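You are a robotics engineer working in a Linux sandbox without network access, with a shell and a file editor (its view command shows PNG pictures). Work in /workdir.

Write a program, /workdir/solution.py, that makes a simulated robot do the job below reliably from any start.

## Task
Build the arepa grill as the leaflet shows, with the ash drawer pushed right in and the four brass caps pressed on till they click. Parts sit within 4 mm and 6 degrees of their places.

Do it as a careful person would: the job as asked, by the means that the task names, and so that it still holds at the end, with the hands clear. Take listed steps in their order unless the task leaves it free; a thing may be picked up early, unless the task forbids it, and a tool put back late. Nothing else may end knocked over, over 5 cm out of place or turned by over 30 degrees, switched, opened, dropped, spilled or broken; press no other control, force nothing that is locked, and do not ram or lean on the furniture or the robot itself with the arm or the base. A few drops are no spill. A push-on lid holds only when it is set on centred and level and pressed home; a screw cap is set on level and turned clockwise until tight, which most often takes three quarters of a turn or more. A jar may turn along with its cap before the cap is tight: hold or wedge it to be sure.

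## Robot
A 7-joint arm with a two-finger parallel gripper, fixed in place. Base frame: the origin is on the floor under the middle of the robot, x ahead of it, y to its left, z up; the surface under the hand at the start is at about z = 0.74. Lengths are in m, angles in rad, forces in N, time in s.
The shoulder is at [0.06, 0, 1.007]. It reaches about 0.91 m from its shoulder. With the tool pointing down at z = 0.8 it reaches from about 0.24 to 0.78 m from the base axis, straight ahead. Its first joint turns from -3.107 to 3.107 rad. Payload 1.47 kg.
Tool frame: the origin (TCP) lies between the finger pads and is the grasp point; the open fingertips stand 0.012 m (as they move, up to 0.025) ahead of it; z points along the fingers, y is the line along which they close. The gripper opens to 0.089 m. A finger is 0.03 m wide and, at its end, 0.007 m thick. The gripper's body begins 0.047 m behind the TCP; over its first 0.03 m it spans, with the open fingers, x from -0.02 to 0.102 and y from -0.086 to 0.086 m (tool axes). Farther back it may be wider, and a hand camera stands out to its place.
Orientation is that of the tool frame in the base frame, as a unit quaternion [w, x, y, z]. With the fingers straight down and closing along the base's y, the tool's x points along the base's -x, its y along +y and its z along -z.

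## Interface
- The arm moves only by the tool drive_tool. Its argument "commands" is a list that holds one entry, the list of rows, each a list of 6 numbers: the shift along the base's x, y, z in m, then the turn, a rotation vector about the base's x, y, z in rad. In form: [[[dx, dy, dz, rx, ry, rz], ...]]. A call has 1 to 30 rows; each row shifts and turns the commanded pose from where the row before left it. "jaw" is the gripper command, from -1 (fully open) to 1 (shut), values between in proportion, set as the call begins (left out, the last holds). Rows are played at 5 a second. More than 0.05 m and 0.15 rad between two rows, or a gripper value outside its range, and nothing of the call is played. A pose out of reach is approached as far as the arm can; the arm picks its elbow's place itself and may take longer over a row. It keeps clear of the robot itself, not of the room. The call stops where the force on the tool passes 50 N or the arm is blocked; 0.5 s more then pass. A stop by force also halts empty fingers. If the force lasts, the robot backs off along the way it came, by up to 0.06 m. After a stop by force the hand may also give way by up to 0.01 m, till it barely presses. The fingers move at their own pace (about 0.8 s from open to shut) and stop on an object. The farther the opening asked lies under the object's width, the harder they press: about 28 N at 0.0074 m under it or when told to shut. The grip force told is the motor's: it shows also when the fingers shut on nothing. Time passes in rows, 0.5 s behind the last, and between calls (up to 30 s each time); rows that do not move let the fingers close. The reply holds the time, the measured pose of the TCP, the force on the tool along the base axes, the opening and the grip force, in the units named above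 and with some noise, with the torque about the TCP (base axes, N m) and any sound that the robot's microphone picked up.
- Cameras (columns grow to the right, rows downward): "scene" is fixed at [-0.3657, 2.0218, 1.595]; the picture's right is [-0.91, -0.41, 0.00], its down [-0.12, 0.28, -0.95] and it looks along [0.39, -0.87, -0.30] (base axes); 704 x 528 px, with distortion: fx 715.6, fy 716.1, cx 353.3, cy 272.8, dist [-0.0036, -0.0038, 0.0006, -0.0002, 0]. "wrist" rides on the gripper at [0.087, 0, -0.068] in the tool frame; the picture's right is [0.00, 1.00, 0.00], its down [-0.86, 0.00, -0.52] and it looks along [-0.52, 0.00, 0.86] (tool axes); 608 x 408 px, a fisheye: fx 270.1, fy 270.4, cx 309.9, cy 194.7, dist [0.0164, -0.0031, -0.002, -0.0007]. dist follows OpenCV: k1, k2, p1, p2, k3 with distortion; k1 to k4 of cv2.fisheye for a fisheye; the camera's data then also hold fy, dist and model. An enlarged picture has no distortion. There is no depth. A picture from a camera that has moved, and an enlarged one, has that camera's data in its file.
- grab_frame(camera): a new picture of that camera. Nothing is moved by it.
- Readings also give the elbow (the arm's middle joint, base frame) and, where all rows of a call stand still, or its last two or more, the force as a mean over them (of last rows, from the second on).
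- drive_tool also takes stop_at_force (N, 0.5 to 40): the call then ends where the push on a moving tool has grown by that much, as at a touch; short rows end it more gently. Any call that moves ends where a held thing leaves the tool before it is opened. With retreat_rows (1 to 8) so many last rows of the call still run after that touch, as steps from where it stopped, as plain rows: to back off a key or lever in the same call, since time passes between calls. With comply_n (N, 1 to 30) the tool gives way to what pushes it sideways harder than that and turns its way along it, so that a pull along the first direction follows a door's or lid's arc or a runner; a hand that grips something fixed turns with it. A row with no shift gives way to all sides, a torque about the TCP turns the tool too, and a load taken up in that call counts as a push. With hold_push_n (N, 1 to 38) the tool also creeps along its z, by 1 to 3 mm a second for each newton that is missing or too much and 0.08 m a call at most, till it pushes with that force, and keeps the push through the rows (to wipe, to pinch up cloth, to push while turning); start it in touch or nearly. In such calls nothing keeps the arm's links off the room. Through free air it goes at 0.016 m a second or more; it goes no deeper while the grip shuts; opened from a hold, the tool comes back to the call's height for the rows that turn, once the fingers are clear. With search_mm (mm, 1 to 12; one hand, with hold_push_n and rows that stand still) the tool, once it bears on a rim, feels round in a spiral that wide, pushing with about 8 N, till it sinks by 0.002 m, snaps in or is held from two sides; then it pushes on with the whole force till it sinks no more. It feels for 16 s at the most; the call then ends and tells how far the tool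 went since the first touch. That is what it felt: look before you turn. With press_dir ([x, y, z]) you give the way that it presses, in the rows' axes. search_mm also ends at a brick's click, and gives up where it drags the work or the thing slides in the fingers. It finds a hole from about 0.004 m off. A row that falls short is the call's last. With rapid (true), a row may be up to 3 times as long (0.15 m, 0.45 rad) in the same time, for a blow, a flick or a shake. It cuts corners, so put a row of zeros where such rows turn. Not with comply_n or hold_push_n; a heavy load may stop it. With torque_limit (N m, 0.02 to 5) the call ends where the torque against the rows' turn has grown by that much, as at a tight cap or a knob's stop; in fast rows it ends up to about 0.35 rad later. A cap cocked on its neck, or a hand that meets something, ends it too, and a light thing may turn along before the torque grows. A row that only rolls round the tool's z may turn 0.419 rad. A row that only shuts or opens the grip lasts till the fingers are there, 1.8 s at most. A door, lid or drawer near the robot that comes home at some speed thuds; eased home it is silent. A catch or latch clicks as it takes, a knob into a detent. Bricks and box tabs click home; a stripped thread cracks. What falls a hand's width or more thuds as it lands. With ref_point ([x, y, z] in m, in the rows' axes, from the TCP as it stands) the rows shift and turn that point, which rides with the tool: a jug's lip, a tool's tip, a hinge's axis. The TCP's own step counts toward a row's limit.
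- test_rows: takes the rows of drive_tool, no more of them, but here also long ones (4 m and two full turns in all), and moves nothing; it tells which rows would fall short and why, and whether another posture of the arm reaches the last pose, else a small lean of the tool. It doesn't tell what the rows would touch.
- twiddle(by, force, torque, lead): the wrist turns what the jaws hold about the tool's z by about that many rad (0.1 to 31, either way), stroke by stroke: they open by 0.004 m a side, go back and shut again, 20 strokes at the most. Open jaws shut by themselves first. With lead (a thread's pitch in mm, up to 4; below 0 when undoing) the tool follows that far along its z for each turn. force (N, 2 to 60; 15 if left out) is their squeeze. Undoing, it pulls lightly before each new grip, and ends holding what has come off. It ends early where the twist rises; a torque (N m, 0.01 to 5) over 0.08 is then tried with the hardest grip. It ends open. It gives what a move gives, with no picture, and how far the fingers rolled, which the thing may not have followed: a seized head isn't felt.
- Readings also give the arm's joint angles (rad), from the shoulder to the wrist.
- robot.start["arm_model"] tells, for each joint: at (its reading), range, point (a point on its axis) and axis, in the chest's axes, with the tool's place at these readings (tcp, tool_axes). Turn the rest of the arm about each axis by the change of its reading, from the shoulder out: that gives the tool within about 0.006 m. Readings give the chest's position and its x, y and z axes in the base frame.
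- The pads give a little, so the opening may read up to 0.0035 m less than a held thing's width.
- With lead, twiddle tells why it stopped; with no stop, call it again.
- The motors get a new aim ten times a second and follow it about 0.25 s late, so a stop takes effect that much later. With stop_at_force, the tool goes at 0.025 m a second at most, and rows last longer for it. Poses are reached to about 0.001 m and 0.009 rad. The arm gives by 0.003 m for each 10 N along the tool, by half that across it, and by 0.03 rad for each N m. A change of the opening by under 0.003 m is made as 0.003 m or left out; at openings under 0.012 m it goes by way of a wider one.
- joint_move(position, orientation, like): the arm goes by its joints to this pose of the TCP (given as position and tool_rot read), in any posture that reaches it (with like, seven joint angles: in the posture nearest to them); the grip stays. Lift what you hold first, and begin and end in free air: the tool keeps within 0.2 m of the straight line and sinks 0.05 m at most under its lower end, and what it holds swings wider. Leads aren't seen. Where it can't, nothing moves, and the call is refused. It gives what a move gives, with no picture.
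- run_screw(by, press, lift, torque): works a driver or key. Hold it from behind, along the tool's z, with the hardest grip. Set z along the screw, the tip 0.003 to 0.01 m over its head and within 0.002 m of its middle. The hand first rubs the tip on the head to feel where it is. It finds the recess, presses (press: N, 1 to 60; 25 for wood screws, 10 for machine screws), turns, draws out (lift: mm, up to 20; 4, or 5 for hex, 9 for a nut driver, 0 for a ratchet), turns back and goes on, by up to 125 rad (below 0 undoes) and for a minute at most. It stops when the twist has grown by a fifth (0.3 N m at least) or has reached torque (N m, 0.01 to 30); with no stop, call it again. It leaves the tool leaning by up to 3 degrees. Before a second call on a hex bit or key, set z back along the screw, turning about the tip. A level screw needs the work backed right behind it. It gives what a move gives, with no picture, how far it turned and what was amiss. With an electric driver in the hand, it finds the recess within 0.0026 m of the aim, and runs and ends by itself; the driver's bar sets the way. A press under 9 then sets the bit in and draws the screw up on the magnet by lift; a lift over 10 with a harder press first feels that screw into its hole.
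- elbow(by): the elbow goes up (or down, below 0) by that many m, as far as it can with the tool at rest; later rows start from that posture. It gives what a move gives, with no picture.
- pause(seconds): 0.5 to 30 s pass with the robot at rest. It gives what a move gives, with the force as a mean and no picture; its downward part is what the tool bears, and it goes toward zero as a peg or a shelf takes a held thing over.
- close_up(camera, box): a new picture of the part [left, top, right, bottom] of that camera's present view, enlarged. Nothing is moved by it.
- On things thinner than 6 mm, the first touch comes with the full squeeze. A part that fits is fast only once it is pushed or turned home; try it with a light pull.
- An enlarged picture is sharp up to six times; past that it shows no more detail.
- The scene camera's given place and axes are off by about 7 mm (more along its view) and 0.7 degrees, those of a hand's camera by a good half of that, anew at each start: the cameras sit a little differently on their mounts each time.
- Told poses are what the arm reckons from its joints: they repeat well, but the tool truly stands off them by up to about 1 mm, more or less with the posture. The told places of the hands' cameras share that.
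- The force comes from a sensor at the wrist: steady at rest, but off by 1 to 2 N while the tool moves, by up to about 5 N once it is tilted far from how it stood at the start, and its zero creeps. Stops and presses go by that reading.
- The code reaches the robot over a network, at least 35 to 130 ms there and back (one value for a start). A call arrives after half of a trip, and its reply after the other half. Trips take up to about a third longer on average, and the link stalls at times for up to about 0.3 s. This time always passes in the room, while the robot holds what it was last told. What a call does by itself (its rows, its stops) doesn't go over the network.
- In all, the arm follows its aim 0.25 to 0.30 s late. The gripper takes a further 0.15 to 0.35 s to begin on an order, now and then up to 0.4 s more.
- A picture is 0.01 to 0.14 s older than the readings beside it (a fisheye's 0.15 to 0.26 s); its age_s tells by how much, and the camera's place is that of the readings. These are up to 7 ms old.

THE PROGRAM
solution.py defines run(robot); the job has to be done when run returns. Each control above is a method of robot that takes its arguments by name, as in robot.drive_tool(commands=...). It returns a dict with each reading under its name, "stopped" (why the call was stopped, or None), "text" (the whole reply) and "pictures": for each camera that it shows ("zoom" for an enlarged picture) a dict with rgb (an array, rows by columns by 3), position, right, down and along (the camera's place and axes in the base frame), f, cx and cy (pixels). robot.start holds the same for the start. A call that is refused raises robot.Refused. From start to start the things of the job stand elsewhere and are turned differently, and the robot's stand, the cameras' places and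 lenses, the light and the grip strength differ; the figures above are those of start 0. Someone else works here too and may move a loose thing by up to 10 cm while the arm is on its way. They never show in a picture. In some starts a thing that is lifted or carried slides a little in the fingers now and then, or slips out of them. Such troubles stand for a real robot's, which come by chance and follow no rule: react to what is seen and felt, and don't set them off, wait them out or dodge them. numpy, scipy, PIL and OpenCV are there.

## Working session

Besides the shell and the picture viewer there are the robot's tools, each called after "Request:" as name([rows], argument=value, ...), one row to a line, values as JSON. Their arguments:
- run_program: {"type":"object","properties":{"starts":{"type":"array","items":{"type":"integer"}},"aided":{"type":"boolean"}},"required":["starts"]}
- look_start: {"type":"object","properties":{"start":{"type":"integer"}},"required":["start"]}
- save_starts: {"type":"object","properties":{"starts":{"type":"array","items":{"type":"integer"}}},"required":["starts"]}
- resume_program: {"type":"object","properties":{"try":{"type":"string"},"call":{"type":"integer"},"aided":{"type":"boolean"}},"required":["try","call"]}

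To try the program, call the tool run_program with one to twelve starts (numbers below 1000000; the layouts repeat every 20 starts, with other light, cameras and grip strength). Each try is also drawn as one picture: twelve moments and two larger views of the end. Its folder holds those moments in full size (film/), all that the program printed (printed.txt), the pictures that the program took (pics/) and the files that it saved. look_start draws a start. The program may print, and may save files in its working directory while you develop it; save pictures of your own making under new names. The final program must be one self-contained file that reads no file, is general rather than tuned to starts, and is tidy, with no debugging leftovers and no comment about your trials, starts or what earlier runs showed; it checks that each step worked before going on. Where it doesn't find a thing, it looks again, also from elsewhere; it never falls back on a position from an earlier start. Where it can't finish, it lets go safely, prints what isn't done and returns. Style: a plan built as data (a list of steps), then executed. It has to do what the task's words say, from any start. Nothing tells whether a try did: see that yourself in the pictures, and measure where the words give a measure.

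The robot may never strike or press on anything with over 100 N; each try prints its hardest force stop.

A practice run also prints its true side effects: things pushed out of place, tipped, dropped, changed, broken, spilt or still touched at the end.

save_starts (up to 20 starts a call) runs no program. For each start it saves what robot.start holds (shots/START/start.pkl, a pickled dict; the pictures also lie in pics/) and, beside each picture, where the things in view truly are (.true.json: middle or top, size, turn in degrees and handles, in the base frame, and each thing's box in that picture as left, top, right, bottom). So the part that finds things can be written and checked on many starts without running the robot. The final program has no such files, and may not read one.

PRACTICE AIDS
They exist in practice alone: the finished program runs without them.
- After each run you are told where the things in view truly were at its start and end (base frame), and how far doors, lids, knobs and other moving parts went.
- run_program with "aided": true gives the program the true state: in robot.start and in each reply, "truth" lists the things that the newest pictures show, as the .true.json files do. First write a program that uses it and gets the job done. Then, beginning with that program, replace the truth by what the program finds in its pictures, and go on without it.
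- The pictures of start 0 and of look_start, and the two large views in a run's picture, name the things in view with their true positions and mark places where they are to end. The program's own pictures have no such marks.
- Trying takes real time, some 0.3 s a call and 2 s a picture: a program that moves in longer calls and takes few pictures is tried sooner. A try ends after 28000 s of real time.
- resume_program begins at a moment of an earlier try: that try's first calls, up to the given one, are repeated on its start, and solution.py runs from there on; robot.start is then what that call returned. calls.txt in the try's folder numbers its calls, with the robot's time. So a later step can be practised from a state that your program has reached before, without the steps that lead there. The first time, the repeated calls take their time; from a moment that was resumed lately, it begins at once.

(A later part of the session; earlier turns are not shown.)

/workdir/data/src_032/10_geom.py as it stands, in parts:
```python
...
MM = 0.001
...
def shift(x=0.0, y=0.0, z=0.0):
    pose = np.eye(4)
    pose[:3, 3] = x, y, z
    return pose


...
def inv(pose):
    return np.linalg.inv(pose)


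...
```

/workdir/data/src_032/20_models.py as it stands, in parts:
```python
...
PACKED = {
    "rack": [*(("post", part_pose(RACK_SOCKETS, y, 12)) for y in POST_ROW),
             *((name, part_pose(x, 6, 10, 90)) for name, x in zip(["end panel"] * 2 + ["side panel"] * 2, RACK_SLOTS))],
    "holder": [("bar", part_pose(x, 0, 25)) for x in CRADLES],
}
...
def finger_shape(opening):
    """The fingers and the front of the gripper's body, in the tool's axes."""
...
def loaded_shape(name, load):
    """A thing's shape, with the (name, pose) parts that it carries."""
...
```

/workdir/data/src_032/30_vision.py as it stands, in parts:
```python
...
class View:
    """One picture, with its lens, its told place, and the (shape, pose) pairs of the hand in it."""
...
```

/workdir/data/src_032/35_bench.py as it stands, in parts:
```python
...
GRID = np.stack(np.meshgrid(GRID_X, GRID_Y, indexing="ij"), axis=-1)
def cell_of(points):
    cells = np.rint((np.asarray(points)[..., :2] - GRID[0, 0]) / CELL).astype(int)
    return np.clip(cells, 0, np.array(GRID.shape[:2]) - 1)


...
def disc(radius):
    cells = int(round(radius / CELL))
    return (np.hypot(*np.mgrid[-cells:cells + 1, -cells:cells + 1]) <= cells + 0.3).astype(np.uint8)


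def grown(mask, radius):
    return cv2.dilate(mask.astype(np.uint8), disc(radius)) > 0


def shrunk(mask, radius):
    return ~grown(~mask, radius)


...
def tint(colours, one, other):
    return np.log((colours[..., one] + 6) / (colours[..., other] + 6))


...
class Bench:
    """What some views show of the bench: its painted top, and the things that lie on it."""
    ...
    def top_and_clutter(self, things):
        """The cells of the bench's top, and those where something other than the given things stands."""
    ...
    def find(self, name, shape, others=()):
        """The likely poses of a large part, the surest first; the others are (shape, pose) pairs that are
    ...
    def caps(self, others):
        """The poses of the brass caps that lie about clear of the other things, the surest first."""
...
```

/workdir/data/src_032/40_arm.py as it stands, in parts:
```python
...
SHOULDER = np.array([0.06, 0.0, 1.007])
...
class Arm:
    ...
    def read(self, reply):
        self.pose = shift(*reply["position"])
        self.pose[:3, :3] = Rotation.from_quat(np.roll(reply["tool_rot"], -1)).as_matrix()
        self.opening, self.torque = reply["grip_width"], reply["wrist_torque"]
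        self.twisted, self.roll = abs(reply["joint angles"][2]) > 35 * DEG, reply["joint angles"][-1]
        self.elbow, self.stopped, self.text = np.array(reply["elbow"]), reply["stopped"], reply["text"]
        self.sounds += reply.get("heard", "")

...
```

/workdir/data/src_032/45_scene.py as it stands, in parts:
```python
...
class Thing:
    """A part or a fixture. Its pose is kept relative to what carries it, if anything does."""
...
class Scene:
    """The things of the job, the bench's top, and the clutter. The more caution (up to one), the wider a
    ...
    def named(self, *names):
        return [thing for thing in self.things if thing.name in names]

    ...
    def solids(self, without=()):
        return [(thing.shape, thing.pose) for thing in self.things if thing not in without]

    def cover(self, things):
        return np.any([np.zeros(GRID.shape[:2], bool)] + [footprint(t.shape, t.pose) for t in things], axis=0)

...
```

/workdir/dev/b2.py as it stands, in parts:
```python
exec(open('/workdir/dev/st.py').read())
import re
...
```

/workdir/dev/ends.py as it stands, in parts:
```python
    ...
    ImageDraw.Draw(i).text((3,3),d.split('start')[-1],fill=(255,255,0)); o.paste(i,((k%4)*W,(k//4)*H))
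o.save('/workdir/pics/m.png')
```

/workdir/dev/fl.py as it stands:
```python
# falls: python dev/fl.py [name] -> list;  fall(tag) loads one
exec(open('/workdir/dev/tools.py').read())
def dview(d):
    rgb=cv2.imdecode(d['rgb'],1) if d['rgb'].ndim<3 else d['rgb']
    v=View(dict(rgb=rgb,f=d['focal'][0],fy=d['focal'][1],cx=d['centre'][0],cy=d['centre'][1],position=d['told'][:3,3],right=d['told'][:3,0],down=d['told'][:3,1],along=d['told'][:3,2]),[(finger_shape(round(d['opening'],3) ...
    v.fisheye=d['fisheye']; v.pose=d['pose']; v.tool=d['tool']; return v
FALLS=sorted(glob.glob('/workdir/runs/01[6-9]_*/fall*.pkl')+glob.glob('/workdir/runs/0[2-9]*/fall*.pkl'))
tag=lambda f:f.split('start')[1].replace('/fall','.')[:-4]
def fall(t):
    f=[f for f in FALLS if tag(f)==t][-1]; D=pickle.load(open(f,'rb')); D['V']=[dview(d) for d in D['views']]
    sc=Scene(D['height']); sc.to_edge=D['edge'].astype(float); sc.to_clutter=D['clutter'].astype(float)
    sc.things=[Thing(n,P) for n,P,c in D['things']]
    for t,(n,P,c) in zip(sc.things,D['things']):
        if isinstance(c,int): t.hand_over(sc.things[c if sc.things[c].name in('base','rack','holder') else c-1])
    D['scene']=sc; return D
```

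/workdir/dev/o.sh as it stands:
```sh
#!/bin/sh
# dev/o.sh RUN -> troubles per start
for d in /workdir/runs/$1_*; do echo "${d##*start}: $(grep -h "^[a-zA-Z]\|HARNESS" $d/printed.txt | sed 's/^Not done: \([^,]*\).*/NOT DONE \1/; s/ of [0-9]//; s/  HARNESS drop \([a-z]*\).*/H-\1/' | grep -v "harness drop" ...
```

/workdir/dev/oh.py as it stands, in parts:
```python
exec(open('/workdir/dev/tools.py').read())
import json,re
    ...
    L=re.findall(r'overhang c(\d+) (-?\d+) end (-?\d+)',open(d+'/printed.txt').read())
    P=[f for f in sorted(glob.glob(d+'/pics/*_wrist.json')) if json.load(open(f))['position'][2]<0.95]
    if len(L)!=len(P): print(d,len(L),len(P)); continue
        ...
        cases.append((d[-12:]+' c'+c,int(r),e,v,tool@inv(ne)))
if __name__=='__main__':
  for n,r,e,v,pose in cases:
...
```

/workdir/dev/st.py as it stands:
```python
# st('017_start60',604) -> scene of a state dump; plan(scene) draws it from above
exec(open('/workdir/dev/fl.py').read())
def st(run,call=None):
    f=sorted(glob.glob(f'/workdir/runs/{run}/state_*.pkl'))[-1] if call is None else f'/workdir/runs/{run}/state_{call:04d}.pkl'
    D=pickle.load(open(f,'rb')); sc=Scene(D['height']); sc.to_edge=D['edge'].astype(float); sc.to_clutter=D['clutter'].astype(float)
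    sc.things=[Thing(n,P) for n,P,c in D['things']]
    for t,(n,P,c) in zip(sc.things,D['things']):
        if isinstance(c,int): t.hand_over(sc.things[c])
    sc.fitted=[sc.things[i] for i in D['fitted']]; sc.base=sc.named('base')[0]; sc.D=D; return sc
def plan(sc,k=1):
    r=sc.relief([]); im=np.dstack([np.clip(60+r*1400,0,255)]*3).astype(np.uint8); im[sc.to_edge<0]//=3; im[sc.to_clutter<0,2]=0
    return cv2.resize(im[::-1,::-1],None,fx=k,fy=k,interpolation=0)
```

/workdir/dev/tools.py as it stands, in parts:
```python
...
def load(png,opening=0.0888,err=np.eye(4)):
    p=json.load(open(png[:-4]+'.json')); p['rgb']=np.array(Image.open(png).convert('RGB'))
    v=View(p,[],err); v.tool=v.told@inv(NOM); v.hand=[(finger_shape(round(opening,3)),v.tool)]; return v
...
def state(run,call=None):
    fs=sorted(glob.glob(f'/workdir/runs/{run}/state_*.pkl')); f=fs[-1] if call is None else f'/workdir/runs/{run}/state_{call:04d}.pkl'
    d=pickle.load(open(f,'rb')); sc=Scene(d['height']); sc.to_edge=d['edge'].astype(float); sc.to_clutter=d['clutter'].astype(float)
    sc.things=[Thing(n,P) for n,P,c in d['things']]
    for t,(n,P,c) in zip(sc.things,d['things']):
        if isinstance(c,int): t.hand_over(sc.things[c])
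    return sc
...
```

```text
                                                                                                                                                                                                                                                                                                                                                                                                                                                                                                                                                                                                                                                                                                                                                                                                                                                                                                                                                                                                                                                                                                                                                                                                                                                                                                                                                                                                                                                                                                                                                                                                                                                                                                                                                                                                                                                                                                                                                                                                                                                                                                                                                                                                                                                                                                                                                                                                                                                                 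                                                                                              END c525 t1068 cpu82 real1402 rss559

start 245: the program ran to its end; ended at 991 s after 499 calls; force stops 0; side effects: none; picture: runs/033_start245/film.png
truly, at the start (base frame, m): grill base middle [0.517, -0.074, 0.757], turned 179.0 degrees; grooved corner post middle [0.385, 0.29, 0.813], turned -90.0 degrees; grooved corner post middle [0.385, 0.236, 0.813], turned -90.0 degrees; grooved corner post middle [0.385, 0.182, 0.813], turned -90.0 degrees; grooved corner post middle [0.385, 0.128, 0.813], turned -90.0 degrees; notched side panel middle [0.639, 0.215, 0.797], turned -90.0 degrees; ledged end panel middle [0.534, 0.215, 0.797], turned -90.0 degrees; notched side panel middle [0.589, 0.215, 0.797], turned -90.0 degrees; ledged end panel middle [0.481, 0.215, 0.797], turned -90.0 degrees; ash drawer middle [0.745, -0.493, 0.749], turned 128.0 degrees; charcoal grate middle [0.59, -0.277, 0.762], turned -18.0 degrees; grill bar middle [0.349, -0.468, 0.765], turned 0.0 degrees; grill bar middle [0.377, -0.468, 0.765], turned 0.0 degrees; grill bar middle [0.403, -0.468, 0.765], turned 0.0 degrees; grill bar middle [0.431, -0.468, 0.765], turned 0.0 degrees; grill bar middle [0.459, -0.468, 0.765], turned 0.0 degrees
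truly, at the end (base frame, m): grill base middle [0.558, -0.07, 0.757], turned -72.0 degrees; grooved corner post middle [0.524, -0.192, 0.815], turned -72.0 degrees; grooved corner post middle [0.459, 0.008, 0.815], turned -72.0 degrees; grooved corner post middle [0.657, -0.149, 0.815], turned -72.0 degrees; grooved corner post middle [0.593, 0.051, 0.816], turned -72.0 degrees; notched side panel middle [0.492, -0.093, 0.821], turned 108.0 degrees; ledged end panel middle [0.591, -0.17, 0.821], turned -162.0 degrees; notched side panel middle [0.625, -0.049, 0.821], turned 108.0 degrees; ledged end panel middle [0.527, 0.03, 0.821], turned -162.0 degrees; ash drawer middle [0.543, -0.075, 0.761], turned -72.0 degrees; charcoal grate middle [0.56, -0.07, 0.828], turned 108.0 degrees; grill bar middle [0.536, 0.001, 0.863], turned 108.0 degrees; grill bar middle [0.545, -0.028, 0.863], turned 108.0 degrees; grill bar middle [0.555, -0.057, 0.863], turned 108.0 degrees; grill bar middle [0.564, -0.085, 0.863], turned 108.0 degrees; grill bar middle [0.573, -0.113, 0.863], turned 108.0 degrees
                                                                                                                                                                                                                                                                                                                                                                                                                                                                                                                                                                                                                                                                                                                                                                                                                                                                                                                                                                                                                                                                                                                                                                                                                                                                                                                                      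                                                                                                                                                                                                                                                                                                                                                                                                                                                                                                                                                                                                                                                                                                                                                                                                                                                                                                                                                                                                                                                                                                                                                                                                                          END c499 t991 cpu69 real1346 rss478

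start 246: the program ran to its end; ended at 1061 s after 532 calls; force stops 0; side effects: none; picture: runs/033_start246/film.png
truly, at the start (base frame, m): grill base middle [0.387, 0.029, 0.757], turned -88.0 degrees; grooved corner post middle [0.385, 0.39, 0.813], turned -90.0 degrees; grooved corner post middle [0.385, 0.336, 0.813], turned -90.0 degrees; grooved corner post middle [0.385, 0.282, 0.813], turned -90.0 degrees; grooved corner post middle [0.385, 0.228, 0.813], turned -90.0 degrees; notched side panel middle [0.639, 0.315, 0.797], turned -90.0 degrees; ledged end panel middle [0.534, 0.315, 0.797], turned -90.0 degrees; notched side panel middle [0.589, 0.315, 0.797], turned -90.0 degrees; ledged end panel middle [0.481, 0.315, 0.797], turned -90.0 degrees; ash drawer middle [0.633, -0.408, 0.749], turned -5.0 degrees; charcoal grate middle [0.623, -0.084, 0.762], turned -84.0 degrees; grill bar middle [0.349, -0.368, 0.765], turned 0.0 degrees; grill bar middle [0.377, -0.368, 0.765], turned 0.0 degrees; grill bar middle [0.403, -0.368, 0.765], turned 0.0 degrees; grill bar middle [0.431, -0.368, 0.765], turned 0.0 degrees; grill bar middle [0.459, -0.368, 0.765], turned 0.0 degrees
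truly, at the end (base frame, m): grill base middle [0.452, 0.019, 0.757], turned -48.0 degrees; grooved corner post middle [0.47, -0.106, 0.815], turned 132.0 degrees; grooved corner post middle [0.33, 0.05, 0.815], turned -137.0 degrees; grooved corner post middle [0.574, -0.012, 0.815], turned -48.0 degrees; grooved corner post middle [0.434, 0.144, 0.815], turned -48.0 degrees; notched side panel middle [0.4, -0.028, 0.821], turned 132.0 degrees; ledged end panel middle [0.523, -0.059, 0.821], turned -138.0 degrees; notched side panel middle [0.504, 0.066, 0.821], turned 132.0 degrees; ledged end panel middle [0.382, 0.098, 0.821], turned -138.0 degrees; ash drawer middle [0.44, 0.008, 0.761], turned -48.0 degrees; charcoal grate middle [0.454, 0.019, 0.828], turned -48.0 degrees; grill bar middle [0.402, 0.075, 0.863], turned 132.0 degrees; grill bar middle [0.423, 0.052, 0.863], turned 132.0 degrees; grill bar middle [0.443, 0.031, 0.863], turned 132.0 degrees; grill bar middle [0.462, 0.008, 0.863], turned 132.0 degrees; grill bar middle [0.483, -0.015, 0.863], turned 132.0 degrees
                                                                                                                                                                                                                                                                                                                                                                                                                                                                                                                                                                                                                                                                                                                                                                                                                                                                                                                                                                                                                                                                                                                                                                                                                                                                                                                                             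                                                                                                                                                                                                                                                                                                                                                                                                                                                                                                                                                                                                                                                                                                                                                                                                                                                                                                                                                                                                                                                                                                                                                                                                                  END c532 t1061 cpu77 real1397 rss461

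start 247: the program ran to its end; ended at 1003 s after 505 calls; force stops 0; side effects: none; picture: runs/033_start247/film.png
truly, at the start (base frame, m): grill base middle [0.612, -0.113, 0.757], turned -137.0 degrees; grooved corner post middle [0.435, 0.24, 0.813], turned -90.0 degrees; grooved corner post middle [0.435, 0.186, 0.813], turned -90.0 degrees; grooved corner post middle [0.435, 0.132, 0.813], turned -90.0 degrees; grooved corner post middle [0.435, 0.078, 0.813], turned -90.0 degrees; notched side panel middle [0.689, 0.165, 0.797], turned -90.0 degrees; ledged end panel middle [0.584, 0.165, 0.797], turned -90.0 degrees; notched side panel middle [0.639, 0.165, 0.797], turned -90.0 degrees; ledged end panel middle [0.531, 0.165, 0.797], turned -90.0 degrees; ash drawer middle [0.68, -0.571, 0.749], turned -91.0 degrees; charcoal grate middle [0.599, -0.343, 0.762], turned 1.0 degrees; grill bar middle [0.399, -0.518, 0.765], turned 0.0 degrees; grill bar middle [0.427, -0.518, 0.765], turned 0.0 degrees; grill bar middle [0.453, -0.518, 0.765], turned 0.0 degrees; grill bar middle [0.481, -0.518, 0.765], turned 0.0 degrees; grill bar middle [0.509, -0.518, 0.765], turned 0.0 degrees
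truly, at the end (base frame, m): grill base middle [0.568, -0.117, 0.757], turned -80.0 degrees; grooved corner post middle [0.517, -0.233, 0.815], turned -80.0 degrees; grooved corner post middle [0.48, -0.026, 0.815], turned -80.0 degrees; grooved corner post middle [0.656, -0.208, 0.816], turned -80.0 degrees; grooved corner post middle [0.618, -0.002, 0.816], turned -80.0 degrees; notched side panel middle [0.499, -0.129, 0.821], turned 100.0 degrees; ledged end panel middle [0.587, -0.221, 0.821], turned -170.0 degrees; notched side panel middle [0.637, -0.104, 0.821], turned 100.0 degrees; ledged end panel middle [0.55, -0.014, 0.821], turned -170.0 degrees; ash drawer middle [0.552, -0.12, 0.761], turned -80.0 degrees; charcoal grate middle [0.57, -0.117, 0.828], turned 100.0 degrees; grill bar middle [0.556, -0.043, 0.863], turned 100.0 degrees; grill bar middle [0.561, -0.073, 0.863], turned 100.0 degrees; grill bar middle [0.566, -0.102, 0.863], turned 100.0 degrees; grill bar middle [0.571, -0.131, 0.863], turned 100.0 degrees; grill bar middle [0.577, -0.162, 0.863], turned 100.0 degrees
                                                                                                                                                                                                                                                                                                                                                                                                                                                                                                                                                                                                                                                                                                                                                                                                                                                                                                                                                                                                                                                                                                                                                                                                                                                                                                                                 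                                                                                                                                                                                                                                                                                                                                                                                                                                                                                                                                                                                                                                                                                                                                                                                                                                                                                                                                                                                                                                                                                                                                                                                                                              END c505 t1003 cpu70 real1358 rss482

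start 248: the program ran to its end; ended at 1579 s after 722 calls; force stops 0; side effects: none; picture: runs/033_start248/film.png
truly, at the start (base frame, m): grill base middle [0.49, -0.055, 0.757], turned -175.0 degrees; grooved corner post middle [0.385, 0.24, 0.813], turned -90.0 degrees; grooved corner post middle [0.385, 0.186, 0.813], turned -90.0 degrees; grooved corner post middle [0.385, 0.132, 0.813], turned -90.0 degrees; grooved corner post middle [0.385, 0.078, 0.813], turned -90.0 degrees; notched side panel middle [0.639, 0.165, 0.797], turned -90.0 degrees; ledged end panel middle [0.534, 0.165, 0.797], turned -90.0 degrees; notched side panel middle [0.589, 0.165, 0.797], turned -90.0 degrees; ledged end panel middle [0.481, 0.165, 0.797], turned -90.0 degrees; ash drawer middle [0.693, -0.515, 0.749], turned -57.0 degrees; charcoal grate middle [0.575, -0.264, 0.762], turned 18.0 degrees; grill bar middle [0.349, -0.518, 0.765], turned 0.0 degrees; grill bar middle [0.377, -0.518, 0.765], turned 0.0 degrees; grill bar middle [0.403, -0.518, 0.765], turned 0.0 degrees; grill bar middle [0.431, -0.518, 0.765], turned 0.0 degrees; grill bar middle [0.459, -0.518, 0.765], turned 0.0 degrees
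truly, at the end (base frame, m): grill base middle [0.557, -0.13, 0.757], turned -83.0 degrees; grooved corner post middle [0.501, -0.243, 0.815], turned -83.0 degrees; grooved corner post middle [0.475, -0.035, 0.815], turned -83.0 degrees; grooved corner post middle [0.641, -0.225, 0.816], turned -83.0 degrees; grooved corner post middle [0.614, -0.017, 0.815], turned -83.0 degrees; notched side panel middle [0.627, -0.121, 0.821], turned -82.0 degrees; ledged end panel middle [0.572, -0.234, 0.821], turned -172.0 degrees; notched side panel middle [0.488, -0.14, 0.821], turned 97.0 degrees; ledged end panel middle [0.545, -0.026, 0.821], turned -172.0 degrees; ash drawer middle [0.542, -0.133, 0.761], turned -83.0 degrees; charcoal grate middle [0.558, -0.13, 0.828], turned 98.0 degrees; grill bar middle [0.548, -0.056, 0.863], turned 98.0 degrees; grill bar middle [0.552, -0.085, 0.863], turned 98.0 degrees; grill bar middle [0.557, -0.115, 0.863], turned 98.0 degrees; grill bar middle [0.561, -0.145, 0.863], turned 97.0 degrees; grill bar middle [0.564, -0.175, 0.863], turned 98.0 degrees
                                                                                                                                                                                                                                                                                                                                                                                                                                                                                                                                                                                                                                                                                                                                                                                                                                                                                                                                                                                                                                                                                                                                                                                                                                                                                                                                       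                                                                                                                                                                                                                                                                                                                                                                                                                                                                                                                                                                                                                                                                                                                                                                                                                                                                                                                                                                                                                                                                                                                                                                                                                       END c722 t1579 cpu290 real2100 rss480

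start 249: the program ran to its end; ended at 311 s after 132 calls; force stops 0; side effects: none; picture: runs/033_start249/film.png
truly, at the start (base frame, m): grill base middle [0.641, 0.012, 0.757], turned 14.0 degrees; grooved corner post middle [0.485, 0.39, 0.813], turned -90.0 degrees; grooved corner post middle [0.485, 0.336, 0.813], turned -90.0 degrees; grooved corner post middle [0.485, 0.282, 0.813], turned -90.0 degrees; grooved corner post middle [0.485, 0.228, 0.813], turned -90.0 degrees; notched side panel middle [0.739, 0.315, 0.797], turned -90.0 degrees; ledged end panel middle [0.634, 0.315, 0.797], turned -90.0 degrees; notched side panel middle [0.689, 0.315, 0.797], turned -90.0 degrees; ledged end panel middle [0.581, 0.315, 0.797], turned -90.0 degrees; ash drawer middle [0.803, -0.429, 0.749], turned 119.0 degrees; charcoal grate middle [0.672, -0.207, 0.762], turned 1.0 degrees; grill bar middle [0.449, -0.368, 0.765], turned 0.0 degrees; grill bar middle [0.477, -0.368, 0.765], turned 0.0 degrees; grill bar middle [0.503, -0.368, 0.765], turned 0.0 degrees; grill bar middle [0.531, -0.368, 0.765], turned 0.0 degrees; grill bar middle [0.559, -0.368, 0.765], turned 0.0 degrees
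truly, at the end (base frame, m): grill base middle [0.641, 0.012, 0.757], turned 14.0 degrees; grooved corner post middle [0.485, 0.39, 0.813], turned -90.0 degrees; grooved corner post middle [0.485, 0.336, 0.813], turned -90.0 degrees; grooved corner post middle [0.485, 0.282, 0.813], turned -90.0 degrees; grooved corner post middle [0.485, 0.228, 0.813], turned -90.0 degrees; notched side panel middle [0.739, 0.315, 0.797], turned -90.0 degrees; ledged end panel middle [0.634, 0.315, 0.797], turned -90.0 degrees; notched side panel middle [0.689, 0.315, 0.797], turned -90.0 degrees; ledged end panel middle [0.581, 0.315, 0.797], turned -90.0 degrees; ash drawer middle [0.803, -0.429, 0.749], turned 119.0 degrees; charcoal grate middle [0.672, -0.207, 0.762], turned 1.0 degrees; grill bar middle [0.449, -0.368, 0.765], turned 0.0 degrees; grill bar middle [0.477, -0.368, 0.765], turned 0.0 degrees; grill bar middle [0.503, -0.368, 0.765], turned 0.0 degrees; grill bar middle [0.531, -0.368, 0.765], turned 0.0 degrees; grill bar middle [0.559, -0.368, 0.765], turned 0.0 degrees
                                                                                                                                                                                                                                                                                                                                                                                                                                                                                                                                                                                                                                                                                                                                                                                                                                                                                                                                                                                                                                                                                                                                                                                                                                                                                                                                                      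                                                                                                                                                                                                                                                                                                                                                                                                                                                                                                                                                                                                                                                                                                                                                                                                                                                                                                                                                                                                                                                                                                                                                                                                           END c132 t311 cpu52 real363 rss258

start 250: the program ran to its end; ended at 1027 s after 534 calls; force stops 0; side effects: none; picture: runs/033_start250/film.png
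truly, at the start (base frame, m): grill base middle [0.552, 0.105, 0.757], turned -24.0 degrees; grooved corner post middle [0.435, 0.44, 0.813], turned -90.0 degrees; grooved corner post middle [0.435, 0.386, 0.813], turned -90.0 degrees; grooved corner post middle [0.435, 0.332, 0.813], turned -90.0 degrees; grooved corner post middle [0.435, 0.278, 0.813], turned -90.0 degrees; notched side panel middle [0.689, 0.365, 0.797], turned -90.0 degrees; ledged end panel middle [0.584, 0.365, 0.797], turned -90.0 degrees; notched side panel middle [0.639, 0.365, 0.797], turned -90.0 degrees; ledged end panel middle [0.531, 0.365, 0.797], turned -90.0 degrees; ash drawer middle [0.677, -0.339, 0.749], turned 106.0 degrees; charcoal grate middle [0.649, -0.138, 0.762], turned -18.0 degrees; grill bar middle [0.399, -0.318, 0.765], turned 0.0 degrees; grill bar middle [0.427, -0.318, 0.765], turned 0.0 degrees; grill bar middle [0.453, -0.318, 0.765], turned 0.0 degrees; grill bar middle [0.481, -0.318, 0.765], turned 0.0 degrees; grill bar middle [0.509, -0.318, 0.765], turned 0.0 degrees
truly, at the end (base frame, m): grill base middle [0.511, 0.066, 0.757], turned -118.0 degrees; grooved corner post middle [0.4, 0.007, 0.815], turned 152.0 degrees; grooved corner post middle [0.499, 0.192, 0.815], turned -118.0 degrees; grooved corner post middle [0.524, -0.06, 0.816], turned -118.0 degrees; grooved corner post middle [0.622, 0.126, 0.816], turned -118.0 degrees; notched side panel middle [0.45, 0.1, 0.821], turned -118.0 degrees; ledged end panel middle [0.462, -0.027, 0.821], turned 152.0 degrees; notched side panel middle [0.573, 0.033, 0.821], turned -118.0 degrees; ledged end panel middle [0.561, 0.159, 0.821], turned 152.0 degrees; ash drawer middle [0.496, 0.073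, 0.761], turned -118.0 degrees; charcoal grate middle [0.511, 0.066, 0.828], turned -118.0 degrees; grill bar middle [0.547, 0.132, 0.863], turned 62.0 degrees; grill bar middle [0.533, 0.105, 0.863], turned 61.0 degrees; grill bar middle [0.519, 0.08, 0.863], turned 61.0 degrees; grill bar middle [0.505, 0.053, 0.863], turned 61.0 degrees; grill bar middle [0.491, 0.026, 0.863], turned 61.0 degrees
                                                                                                                                                                                                                                                                                                                                                                                                                                                                                                                                                                                                                                                                                                                                                                                                                                                                                                                                                                                                                                                                                                                                                                                                                                                                                                                                                                                                                                                                                                                                                                                                                                                                                                                                                                                                                                                                                                                                                                                                                                                                            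                                                                                                                                                                                                                                                                                                                                                                                                                                                                                   END c534 t1027 cpu72 real1367 rss430

start 251: the program ran to its end; ended at 973 s after 486 calls; force stops 0; side effects: none; picture: runs/033_start251/film.png
truly, at the start (base frame, m): grill base middle [0.61, 0.035, 0.757], turned 55.0 degrees; grooved corner post middle [0.435, 0.39, 0.813], turned -90.0 degrees; grooved corner post middle [0.435, 0.336, 0.813], turned -90.0 degrees; grooved corner post middle [0.435, 0.282, 0.813], turned -90.0 degrees; grooved corner post middle [0.435, 0.228, 0.813], turned -90.0 degrees; notched side panel middle [0.689, 0.315, 0.797], turned -90.0 degrees; ledged end panel middle [0.584, 0.315, 0.797], turned -90.0 degrees; notched side panel middle [0.639, 0.315, 0.797], turned -90.0 degrees; ledged end panel middle [0.531, 0.315, 0.797], turned -90.0 degrees; ash drawer middle [0.79, -0.434, 0.749], turned 86.0 degrees; charcoal grate middle [0.622, -0.202, 0.762], turned -1.0 degrees; grill bar middle [0.399, -0.368, 0.765], turned 0.0 degrees; grill bar middle [0.427, -0.368, 0.765], turned 0.0 degrees; grill bar middle [0.453, -0.368, 0.765], turned 0.0 degrees; grill bar middle [0.481, -0.368, 0.765], turned 0.0 degrees; grill bar middle [0.509, -0.368, 0.765], turned 0.0 degrees
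truly, at the end (base frame, m): grill base middle [0.512, 0.021, 0.757], turned -44.0 degrees; grooved corner post middle [0.539, -0.102, 0.815], turned 136.0 degrees; grooved corner post middle [0.387, 0.043, 0.815], turned -44.0 degrees; grooved corner post middle [0.636, -0.001, 0.815], turned -134.0 degrees; grooved corner post middle [0.484, 0.144, 0.815], turned -44.0 degrees; notched side panel middle [0.464, -0.03, 0.821], turned 136.0 degrees; ledged end panel middle [0.589, -0.051, 0.821], turned -134.0 degrees; notched side panel middle [0.561, 0.072, 0.821], turned 136.0 degrees; ledged end panel middle [0.436, 0.094, 0.821], turned -134.0 degrees; ash drawer middle [0.501, 0.01, 0.761], turned -44.0 degrees; charcoal grate middle [0.513, 0.021, 0.828], turned 136.0 degrees; grill bar middle [0.459, 0.074, 0.863], turned 137.0 degrees; grill bar middle [0.48, 0.053, 0.863], turned 136.0 degrees; grill bar middle [0.502, 0.032, 0.863], turned 136.0 degrees; grill bar middle [0.524, 0.011, 0.863], turned 136.0 degrees; grill bar middle [0.545, -0.009, 0.863], turned 136.0 degrees
                                                                                                                                                                                                                                                                                                                                                                                                                                                                                                                                                                                                                                                                                                                                                                                                                                                                                                                                                                                                                                                                                                                                                                                                                                                                                                                                          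                                                                                                                                                                                                                                                                                                                                                                                                                                                                                                                                                                                                                                                                                                                                                                                                                                                                                                                                                                                                                                                                                                                                                                                                                      END c486 t973 cpu68 real1295 rss466
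```

```bash
cd /workdir && dev/o.sh 033; cat runs/033_start249/printed.txt | cut -c1-150 | head -40
```

```text
240: post 3: the arm was stopped on its way;bar 2: the arm was stopped on its way; unfolds 5
241:  unfolds 2
242: base: the fingers did not close on the part; unfolds 4
243:  unfolds 5
244: drawer 1: the fingers did not close on the part; unfolds 4
245:  unfolds 4
246:  unfolds 4
247:  unfolds 3
248: base: the arm was stopped on its way;side panel 1: the arm was stopped on its way;side panel 2: the side panel was not where it had been;cap 1: the cap slipped out of the fingers;cap 1: the arm was stopped on its way; unfolds 6
249: 5x finding the parts: not all the caps were found;NOT DONE finding the parts; unfolds 8
250:  unfolds 5
251:  unfolds 6
== unfolding the arm c0 t0 cpu1 real0 rss119
  unfold c0
== finding the parts c2 t5 cpu1 real4 rss119
  unfold c10
    c25 t54 at [641.4 11.9 776.9] F[-0.5 -0.1 1.0] w0.0 touch  
finding the parts: not all the caps were found
== finding the parts c26 t55 cpu11 real81 rss256
  unfold c35
    c50 t114 at [641.2 11.8 776.8] F[-0.1 -0.1 0.3] w0.0 touch  
finding the parts: not all the caps were found
== finding the parts c51 t115 cpu21 real149 rss256
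  unfold c62
  unfold c68
    c77 t177 at [641.2 11.8 776.6] F[-0.5 0.2 0.6] w0.0 touch  
finding the parts: not all the caps were found
== finding the parts c78 t178 cpu32 real217 rss257
  unfold c87
    c102 t237 at [641.5 12.2 776.8] F[-0.6 -0.4 0.3] w0.0 touch  
finding the parts: not all the caps were found
== finding the parts c103 t238 cpu42 real285 rss257
  unfold c114
  unfold c120
    c129 t299 at [641.6 12.0 776.8] F[-0.7 0.0 0.5] w0.0 touch  
finding the parts: not all the caps were found
Not done: finding the parts, base, post 1 of 4, post 2 of 4, post 3 of 4, post 4 of 4, side panel 1 of 2, side panel 2 of 2, end panel 1 of 2, end pan
                                                                                                                                                      
```

```bash
cd /workdir && cat src/35_bench.py
```

```text
# ------------------------------------------------------------------------- the bench from above

CELL = 2.5 * MM
GRID_X, GRID_Y = np.arange(0.15, 1.1, CELL), np.arange(-0.85, 0.85, CELL)
GRID = np.stack(np.meshgrid(GRID_X, GRID_Y, indexing="ij"), axis=-1)


def cell_of(points):
    cells = np.rint((np.asarray(points)[..., :2] - GRID[0, 0]) / CELL).astype(int)
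    return np.clip(cells, 0, np.array(GRID.shape[:2]) - 1)


def values_at(grid, points):
    return grid[tuple(np.moveaxis(cell_of(points), -1, 0))]


def disc(radius):
    cells = int(round(radius / CELL))
    return (np.hypot(*np.mgrid[-cells:cells + 1, -cells:cells + 1]) <= cells + 0.3).astype(np.uint8)


def grown(mask, radius):
    return cv2.dilate(mask.astype(np.uint8), disc(radius)) > 0


def shrunk(mask, radius):
    return ~grown(~mask, radius)


def filled(size, cells):
    """A mask of the convex hull of some cells."""
    hull = cv2.convexHull(np.ascontiguousarray(cells[:, ::-1], np.int32))
    return cv2.fillConvexPoly(np.zeros(size, np.uint8), hull, 1) > 0


def footprint(shape, pose):
    return np.any([filled(GRID.shape[:2], cell_of(apply(pose, solid))) for solid in shape.solids], axis=0)


def hidden_by(view, things):
    """The pixels of a view that the (shape, pose) things cover."""
    mask = np.zeros(view.rgb.shape[:2], bool)
    for shape, pose in things:
        for solid in shape.solids:
            points = np.vstack([solid] + [(solid + corner) / 2 for corner in solid[:16]])
            pixels = np.clip(view.project(apply(pose, points)), -2000, 2000)
            mask |= filled(mask.shape, np.rint(pixels[:, ::-1]))
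    return mask


def distance_from(mask):
    """How far each cell lies from the mask; below zero within it."""
    if not mask.any():
        return np.ones(mask.shape)
    return CELL * (ndimage.distance_transform_edt(~mask) - ndimage.distance_transform_edt(mask))


def tint(colours, one, other):
    return np.log((colours[..., one] + 6) / (colours[..., other] + 6))


def top_view(view, height, hiders=()):
    """A view's colours on a level plane, and how near it was to each cell (zero where it didn't see)."""
    points = np.dstack([GRID, np.full(GRID.shape[:2], height)])
    pixels = view.project(points)
    hidden = ndimage.maximum_filter(hidden_by(view, [*view.hand, *hiders]), 9)
    seen = view.shows(pixels) & (sample(hidden.astype(np.float32), pixels) == 0)
    colours = sample(cv2.GaussianBlur(view.rgb.astype(np.float32), (0, 0), 0.8), pixels)
    return colours, seen / np.linalg.norm(points - view.pose[:3, 3], axis=2)


def darkened(colours, painted):
    """Where it is much darker than the paint round about."""
    light, weight = np.log(colours[..., 1] + 6), painted
    for _ in range(3):
        total, count = (cv2.GaussianBlur(part.astype(np.float32), (0, 0), 24) for part in (light * weight, weight))
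        usual = total / (count + 1e-6)
        weight = painted & (light > usual - 0.15)
    return cv2.GaussianBlur(light - usual, (0, 0), 1.5) < -0.33


class Bench:
    """What some views show of the bench: its painted top, and the things that lie on it."""

    PLANE = 12 * MM

    def __init__(self, views, height):
        self.views, self.height = views, height
        colours, nearness = map(np.array, zip(*(top_view(view, height + self.PLANE) for view in views)))
        nearest = nearness.argmax(axis=0)[None]
        self.colours = np.take_along_axis(colours, nearest[..., None], axis=0)[0]
        self.seen = nearness.max(axis=0) > 0
        near = nearness.max(axis=0) > np.percentile(nearness.max(axis=0)[self.seen], 50)
        self.paint = np.percentile(tint(self.colours, 0, 1)[near], 20)
        painted = (nearness > 0) & (tint(colours, 0, 1) < 0.42 * self.paint)
        bare = np.array([mask & ~darkened(image, mask) for image, mask in zip(colours, painted)])
        self.covered = self.seen & ~np.take_along_axis(bare, nearest, axis=0)[0]

    def top_and_clutter(self, things):
        """The cells of the bench's top, and those where something other than the given things stands."""
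        seen = bare = np.zeros_like(self.seen)
        for view in self.views:
            colours, nearness = top_view(view, self.height, things)
            seen, bare = seen | (nearness > 0), bare | (nearness > 0) & (tint(colours, 0, 1) < 0.4 * self.paint)
        patches, _ = ndimage.label(shrunk(grown(bare, 5 * MM), 20 * MM))
        sizes = np.bincount(patches.ravel())
        top = grown(filled(bare.shape, np.argwhere((patches > 0) & (sizes[patches] > 0.05 * sizes[1:].max()))), 15 * MM)
        return top, grown(shrunk(seen & ~bare & shrunk(top, 10 * MM), 12 * MM), 12 * MM)

    def candidates(self, name, taken, count):
        """The likeliest poses of a large part that lies flat, going by its outline alone."""
        covered = (self.covered & ~taken).astype(np.float32)[::2, ::2]
        bare = (self.seen & ~self.covered).astype(np.float32)[::2, ::2]
        yaws, scores = np.arange(0, 360 if name == "drawer" else 180, 5) * DEG, []
        for yaw in yaws:
            inside = np.any([filled((91, 91), np.rint(apply(turn(z=yaw), solid)[:, :2] / (2 * CELL)) + 45)
                             for solid in SHAPES[name].solids], axis=0)
            whole = ndimage.binary_closing(inside, iterations=2)
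            rim = ndimage.binary_dilation(whole, iterations=4) & ~ndimage.binary_dilation(whole)
            border = whole & ~ndimage.binary_erosion(whole, iterations=4)
            inner = inside / inside.sum() + border / border.sum()
            scores.append(cv2.filter2D(covered, -1, inner / 2) + cv2.filter2D(bare, -1, rim / rim.sum()))
        scores = np.array(scores)
        peaks = np.argwhere((scores == ndimage.maximum_filter(scores, (7, 9, 9), mode="wrap")) & (scores > 1.15))
        peaks = peaks[np.argsort(-scores[tuple(peaks.T)])[:count]]
        return [(flat(*GRID[2 * i, 2 * j], self.height, yaws[k]), scores[k, i, j] / 2) for k, i, j in peaks]

    def find(self, name, shape, others=()):
        """The likely poses of a large part, the surest first; the others are (shape, pose) pairs that are
        known already."""
        taken = np.any([np.zeros_like(self.seen)] + [footprint(*other) for other in others], axis=0)
        found = []
        for (start, outline), angle in itertools.product(self.candidates(name, taken, 4), LOOKALIKES.get(name, [0])):
            views = sorted(self.views, key=lambda view: apart(view.pose, start)[0])[:2]
            pose, support, _ = fit(shape, start @ turn(z=angle * DEG), views, [7 * MM, 7 * MM, 0, 0, 0, 3 * DEG])
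            found.append((support * outline, pose))
        return [pose for merit, pose in sorted(found, key=lambda pair: -pair[0]) if merit > 0.22]

    def caps(self, others):
        """The poses of the brass caps that lie about clear of the other things, the surest first."""
        taken = grown(np.any([footprint(*other) for other in others], axis=0), 5 * MM)
        brass = (tint(self.colours, 1, 2) > 0.45) & (np.abs(tint(self.colours, 0, 1) - 0.1) < 0.4)
        inside = disc(12 * MM)
        ring = disc(27 * MM) - np.pad(disc(20 * MM), 3)
        score = (cv2.filter2D((brass & self.seen & ~taken).astype(np.float32), -1, inside / inside.sum())
                 - cv2.filter2D((self.covered & ~taken).astype(np.float32), -1, ring / ring.sum()))
        score = ndimage.gaussian_filter(score, 1)
        peaks = np.argwhere((score == ndimage.maximum_filter(score, 11)) & (score > 0.25))
        return [shift(*GRID[i, j], self.height) for i, j in peaks[np.argsort(-score[tuple(peaks.T)])]
                if np.linalg.norm(GRID[i, j] - SHOULDER[:2]) < 0.85]
```

```bash
cd /workdir && cat > dev/cp.py <<'E'
exec(open('/workdir/dev/tools.py').read())
import json
from PIL import Image
def scan_views(d,n=0):
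    V=[]
    for f in sorted(glob.glob(d+'/pics/*_wrist.json'))[1:][5*n:5*n+5]:
        J=json.load(open(f)); J['rgb']=np.array(Image.open(f[:-4]+'png').convert('RGB'))
        v=View(J,[],np.eye(4)); R=np.column_stack([[0,1,0],[-.857,0,-.515],[-.515,0,.857]]); M=shift(.087,0,-.068); M[:3,:3]=R
        v.hand=[(finger_shape(.089),v.told@inv(M))]; V.append(v)
    return V
def parts(bench):
    sc=Scene(.74)
    for name in ("base","rack","grate","drawer","holder"):
        for pose in bench.find(name, loaded_shape(name, PACKED.get(name, ())), sc.solids())[:1]:
            t=Thing(name,pose); sc.things+=[t,*(Thing(p,pose@pl,t) for p,pl in PACKED.get(name,()))]
    return sc
if __name__=='__main__':
    b=Bench(scan_views('/workdir/runs/'+sys.argv[1]),.74); sc=parts(b); C=b.caps(sc.solids()); print([c[:2,3].round(3) for c in C],b.paint)
    im=(255*(b.colours/255)**.7).astype(np.uint8); brass=(tint(b.colours,1,2)>.45)&(np.abs(tint(b.colours,0,1)-.1)<.4)
    m=np.dstack([brass*255,b.covered*120,sc.cover(sc.things)*200]).astype(np.uint8)
    o=np.vstack([im[:260,100:600][::-1,::-1],m[:260,100:600][::-1,::-1]]); Image.fromarray(cv2.resize(o,None,fx=2,fy=2)).save('/workdir/pics/m.png')
E
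python dev/cp.py 033_start249
```

```text
[array([ 0.663, -0.305]), array([ 0.455, -0.14 ]), array([ 0.455, -0.21 ])] -0.37688383
```

View /workdir/pics/m.png

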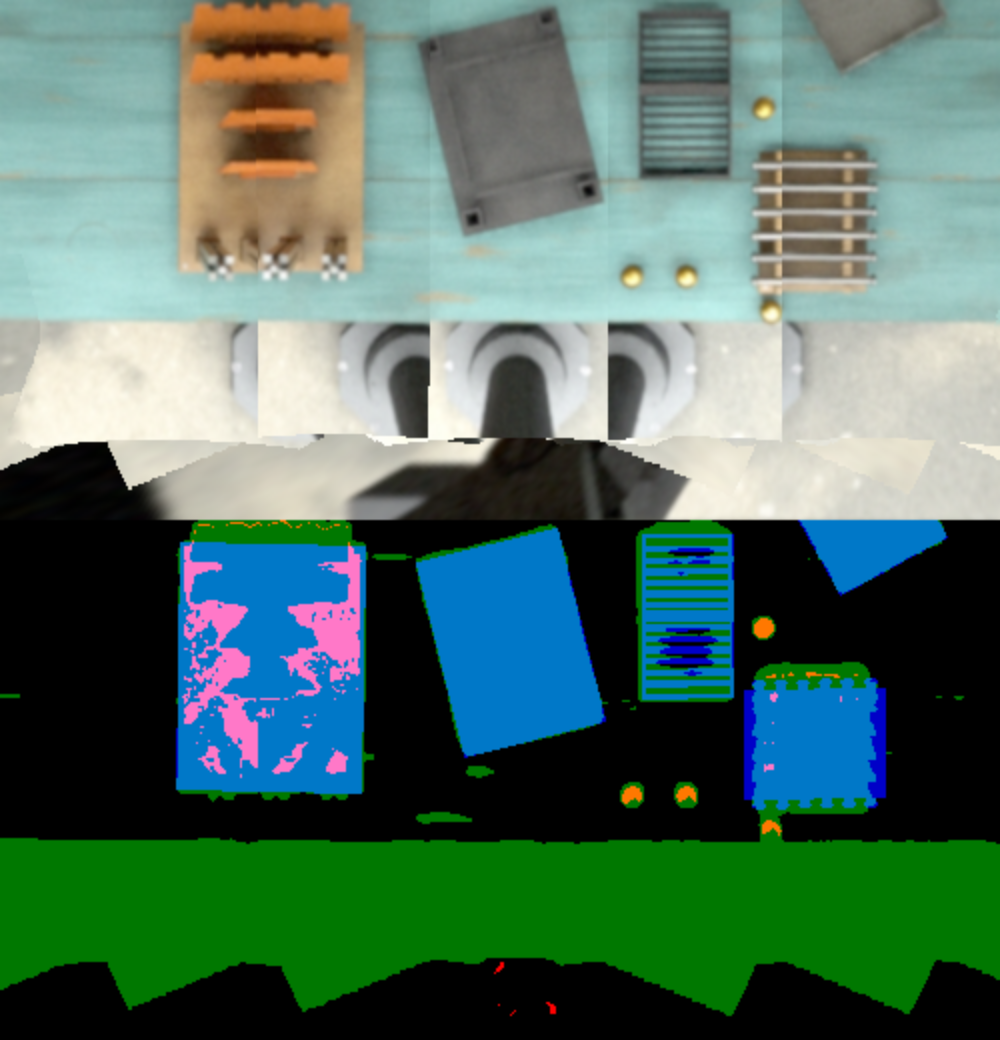

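```bash
cd /workdir && cat > dev/cp2.py <<'E'
__name__='x'
exec(open('/workdir/dev/cp.py').read()); exec(open('/workdir/dev/st.py').read())
out={}
for d in sorted(glob.glob('/workdir/runs/02[0-9]_*')+glob.glob('/workdir/runs/03*'))[int(sys.argv[1])::2]:
    try:
        S=sorted(glob.glob(d+'/state_*.pkl')); V=scan_views(d)
        if len(V)<5 or abs(V[0].pose[2,3]-V[4].pose[2,3])>.01: continue
        b=Bench(V,.74)
        if 'start249' in d: sc=parts(b); caps=np.array([[.663,-.305],[.455,-.14],[.455,-.21],[.41,-.313]])
        else:
            if 'finding the parts:' in open(d+'/printed.txt').read(): print('retry',d); continue
            sc=st(d.split('/')[-1],int(S[1][-8:-4])); caps=np.array([t.pose[:2,3] for t in sc.named('cap')]); sc.things=[t for t in sc.things if t.name!='cap']
        if len(caps)<4: continue
        top,_=b.top_and_clutter(sc.solids())
        out[d[-12:]]=dict(col=np.clip(b.colours,0,255).astype(np.uint8),seen=np.packbits(b.seen),cov=np.packbits(b.covered),top=np.packbits(top),taken=np.packbits(sc.cover(sc.things)),caps=caps,paint=b.paint)
    except Exception as e: print(d,repr(e))
pickle.dump(out,open(f'/workdir/data/caps{sys.argv[1]}.pkl','wb')); print(len(out))
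E
export OMP_NUM_THREADS=1; (timeout 550 python dev/cp2.py 0 & timeout 550 python dev/cp2.py 1; wait) 2>&1 | tail
```

```text
/workdir/runs/032_start212 IndexError('list index out of range')
/workdir/runs/032_start221 IndexError('list index out of range')
/workdir/runs/032_start226 IndexError('list index out of range')
/workdir/runs/032_start234 IndexError('list index out of range')
/workdir/runs/033_start241 IndexError('list index out of range')
/workdir/runs/033_start243 IndexError('list index out of range')
/workdir/runs/033_start245 IndexError('list index out of range')
/workdir/runs/033_start247 IndexError('list index out of range')
/workdir/runs/033_start251 IndexError('list index out of range')
2
```

```bash
cd /workdir && sed -i "s/sc=st(d.split('\/')\[-1\],/sc=st(d.split('\/')[-1]+'',/" dev/cp2.py && python - <<'E' 2>&1 | tail -8
import glob
print(sorted(glob.glob('/workdir/runs/033_start241/state_*'))[:3])
__name__='x'
exec(open('/workdir/dev/cp.py').read()); exec(open('/workdir/dev/st.py').read())
sc=st('033_start241',2)
E
grep -n "_dump" dev/spy.py
```

```text
['/workdir/runs/033_start241/state_0000.pkl', '/workdir/runs/033_start241/state_0002.pkl', '/workdir/runs/033_start241/state_0037.pkl']
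Traceback (most recent call last):
  File "<stdin>", line 5, in <module>
  File "<string>", line 9, in st
IndexError: list index out of range
78:def _dump(b,**more):
87:    _dump(b); T=b.scene.things; P=part.pose; call=_S['calls']; print(f"  HUNT {part.name} c{call} t{_S['clock']:.0f} from {_f(part.middle(),d=0)}")
112:        _S['step']=_TITLES.index(step.title); _dump(b)
```

```bash
cd /workdir && sed -i "s/int(S\[1\]\[-8:-4\])/min(c for c in (int(s[-8:-4]) for s in S) if c>20)/" dev/cp2.py; export OMP_NUM_THREADS=1; (timeout 560 python dev/cp2.py 0 & timeout 560 python dev/cp2.py 1; wait) 2>&1 | tail
```

```text
retry /workdir/runs/020_start129
retry /workdir/runs/024_start169
retry /workdir/runs/031_start208
retry /workdir/runs/032_start208
46
retry /workdir/runs/023_start150
retry /workdir/runs/029_start195
49
```

```bash
cd /workdir && grep -h "^finding the parts:" runs/02[0-9]*/printed.txt runs/03*/printed.txt | sort | uniq -c; grep -l "^finding the parts:" runs/*/printed.txt | tr '\n' ' '; cat > dev/cp3.py <<'E'
exec(open('/workdir/dev/tools.py').read())
D={**pickle.load(open('/workdir/data/caps0.pkl','rb')),**pickle.load(open('/workdir/data/caps1.pkl','rb'))}
sh=GRID.shape[:2]; un=lambda a:np.unpackbits(a)[:sh[0]*sh[1]].reshape(sh)>0
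def mean(m,k): return cv2.filter2D(m.astype(np.float32),-1,k/k.sum())
inside=disc(12*MM); ring=disc(27*MM)-np.pad(disc(20*MM),3)
def v0(c,seen,cov,top,taken):
    brass=(tint(c,1,2)>.45)&(abs(tint(c,0,1)-.1)<.4); return mean(brass&seen&~taken,inside)-mean(cov&~taken,ring)
def v1(c,seen,cov,top,taken):
    brass=(tint(c,1,2)>.45)&(abs(tint(c,0,1)-.1)<.4); return (mean(brass&seen&~taken,inside)-mean(cov&~taken&shrunk(top,10*MM),ring))*top
def v2(c,seen,cov,top,taken):
    brass=np.clip(tint(c,1,2)/.45,0,1)**2*(abs(tint(c,0,1)-.1)<.4)*(tint(c,1,2)>0); return (mean(brass*(seen&~taken),inside)-mean(cov&~taken&shrunk(top,10*MM),ring))*top
def v3(c,seen,cov,top,taken):
    brass=np.clip(tint(c,1,2)/.45,0,1)**2*(abs(tint(c,0,1)-.1)<.4); return (mean(brass*(cov&~taken),inside)-mean(cov&~taken&shrunk(top,10*MM),ring))*top
def v4(c,seen,cov,top,taken):
    brass=np.clip(tint(c,1,2)/.45,0,1)**2*(abs(tint(c,0,1)-.1)<.4); return (mean(brass*(cov&~taken),inside)-.5*mean(cov&~taken,ring))*top
for f in v0,v1,v2,v3,v4:
    R=[]
    for n,d in D.items():
        s=ndimage.gaussian_filter(f(d['col'].astype(np.float32),un(d['seen']),un(d['cov']),un(d['top']),grown(un(d['taken']),5*MM)),1)
        P=[p for p in np.argwhere((s==ndimage.maximum_filter(s,11))&(s>.02)) if np.linalg.norm(GRID[tuple(p)]-SHOULDER[:2])<.85]
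        true=[max([s[tuple(p)] for p in P if np.linalg.norm(GRID[tuple(p)]-c)<.012],default=0) for c in d['caps']]
        fl=max([(s[tuple(p)],tuple(GRID[tuple(p)].round(2))) for p in P if np.linalg.norm(GRID[tuple(p)]-d['caps'],axis=1).min()>=.012],default=(0,0))
        R.append((min(true),fl[0],n[4:].replace('start',''),fl[1]))
    print(f.__name__,'true',[(round(float(a),2),n) for a,b,n,_ in sorted(R)[:6]],'\n   false',[(round(float(b),2),n) for a,b,n,p in sorted(R,key=lambda r:-r[1])[:5]],'gap',[round(float(x),2) for x in sorted(a-b for a,b,*_ in R)[:4]])
E
python dev/cp3.py
```

```text
      7 finding the parts: not all the caps were found
      2 finding the parts: the base was not felt where it was seen
      3 finding the parts: the holder was not found
runs/011_start13/printed.txt runs/011_start2/printed.txt runs/014_start20/printed.txt runs/014_start35/printed.txt runs/017_start75/printed.txt runs/020_start129/printed.txt runs/023_start150/printed.txt runs/024_start169/printed.txt runs/029_start195/printed.txt runs/031_start208/printed.txt runs/032_start208/printed.txt runs/033_start249/printed.txt v0 true [(0.0, '168'), (0.0, '213'), (0.19, '249'), (0.27, '122'), (0.28, '242'), (0.29, '149')] 
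   false [(0.79, '213'), (0.47, '251'), (0.41, '128'), (0.29, '189'), (0.28, '161')] gap [-0.79, 0.0, 0.1, 0.19]
v1 true [(0.0, '168'), (0.0, '213'), (0.33, '249'), (0.33, '146'), (0.35, '202'), (0.36, '122')] 
   false [(0.79, '213'), (0.5, '128'), (0.47, '251'), (0.38, '240'), (0.29, '189')] gap [-0.79, 0.0, 0.01, 0.33]
v2 true [(0.0, '168'), (0.53, '146'), (0.54, '122'), (0.54, '202'), (0.55, '249'), (0.59, '234')] 
   false [(0.78, '251'), (0.67, '183'), (0.65, '180'), (0.64, '161'), (0.6, '240')] gap [-0.32, 0.09, 0.13, 0.13]
v3 true [(0.0, '168'), (0.53, '146'), (0.54, '122'), (0.54, '202'), (0.54, '249'), (0.59, '234')] 
   false [(0.64, '180'), (0.6, '126'), (0.6, '240'), (0.59, '210'), (0.59, '128')] gap [-0.27, 0.09, 0.13, 0.15]
v4 true [(0.0, '168'), (0.5, '249'), (0.51, '122'), (0.55, '146'), (0.57, '242'), (0.58, '202')] 
   false [(0.67, '128'), (0.64, '161'), (0.61, '223'), (0.61, '245'), (0.59, '168')] gap [-0.46, 0.04, 0.06, 0.1]
```

```bash
cd /workdir && cat > /tmp/t.py <<'E'
src=open('/workdir/dev/cp3.py').read(); exec(src[:src.index('for f in v0')])
from PIL import Image
ims=[]
for k in ('213','168','128','251','240','189'):
    n=[n for n in D if n.endswith(k)][0]; d=D[n]
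    s=ndimage.gaussian_filter(v1(d['col'].astype(np.float32),un(d['seen']),un(d['cov']),un(d['top']),grown(un(d['taken']),5*MM)),1)
    im=(255*(d['col']/255)**.7).astype(np.uint8).copy()
    for c in d['caps']: cv2.circle(im,tuple(map(int,cell_of(c)[::-1])),9,(0,255,0),1)
    for p in np.argwhere((s==ndimage.maximum_filter(s,11))&(s>.2)): cv2.circle(im,tuple(map(int,p[::-1])),12,(255,0,0),1)
    ims.append(im[40:340,40:640][::-1,::-1])
Image.fromarray(np.vstack([np.hstack(ims[i:i+2]) for i in (0,2,4)])).save('/workdir/pics/m.png')
E
python /tmp/t.py
```

```text
(no output)
```

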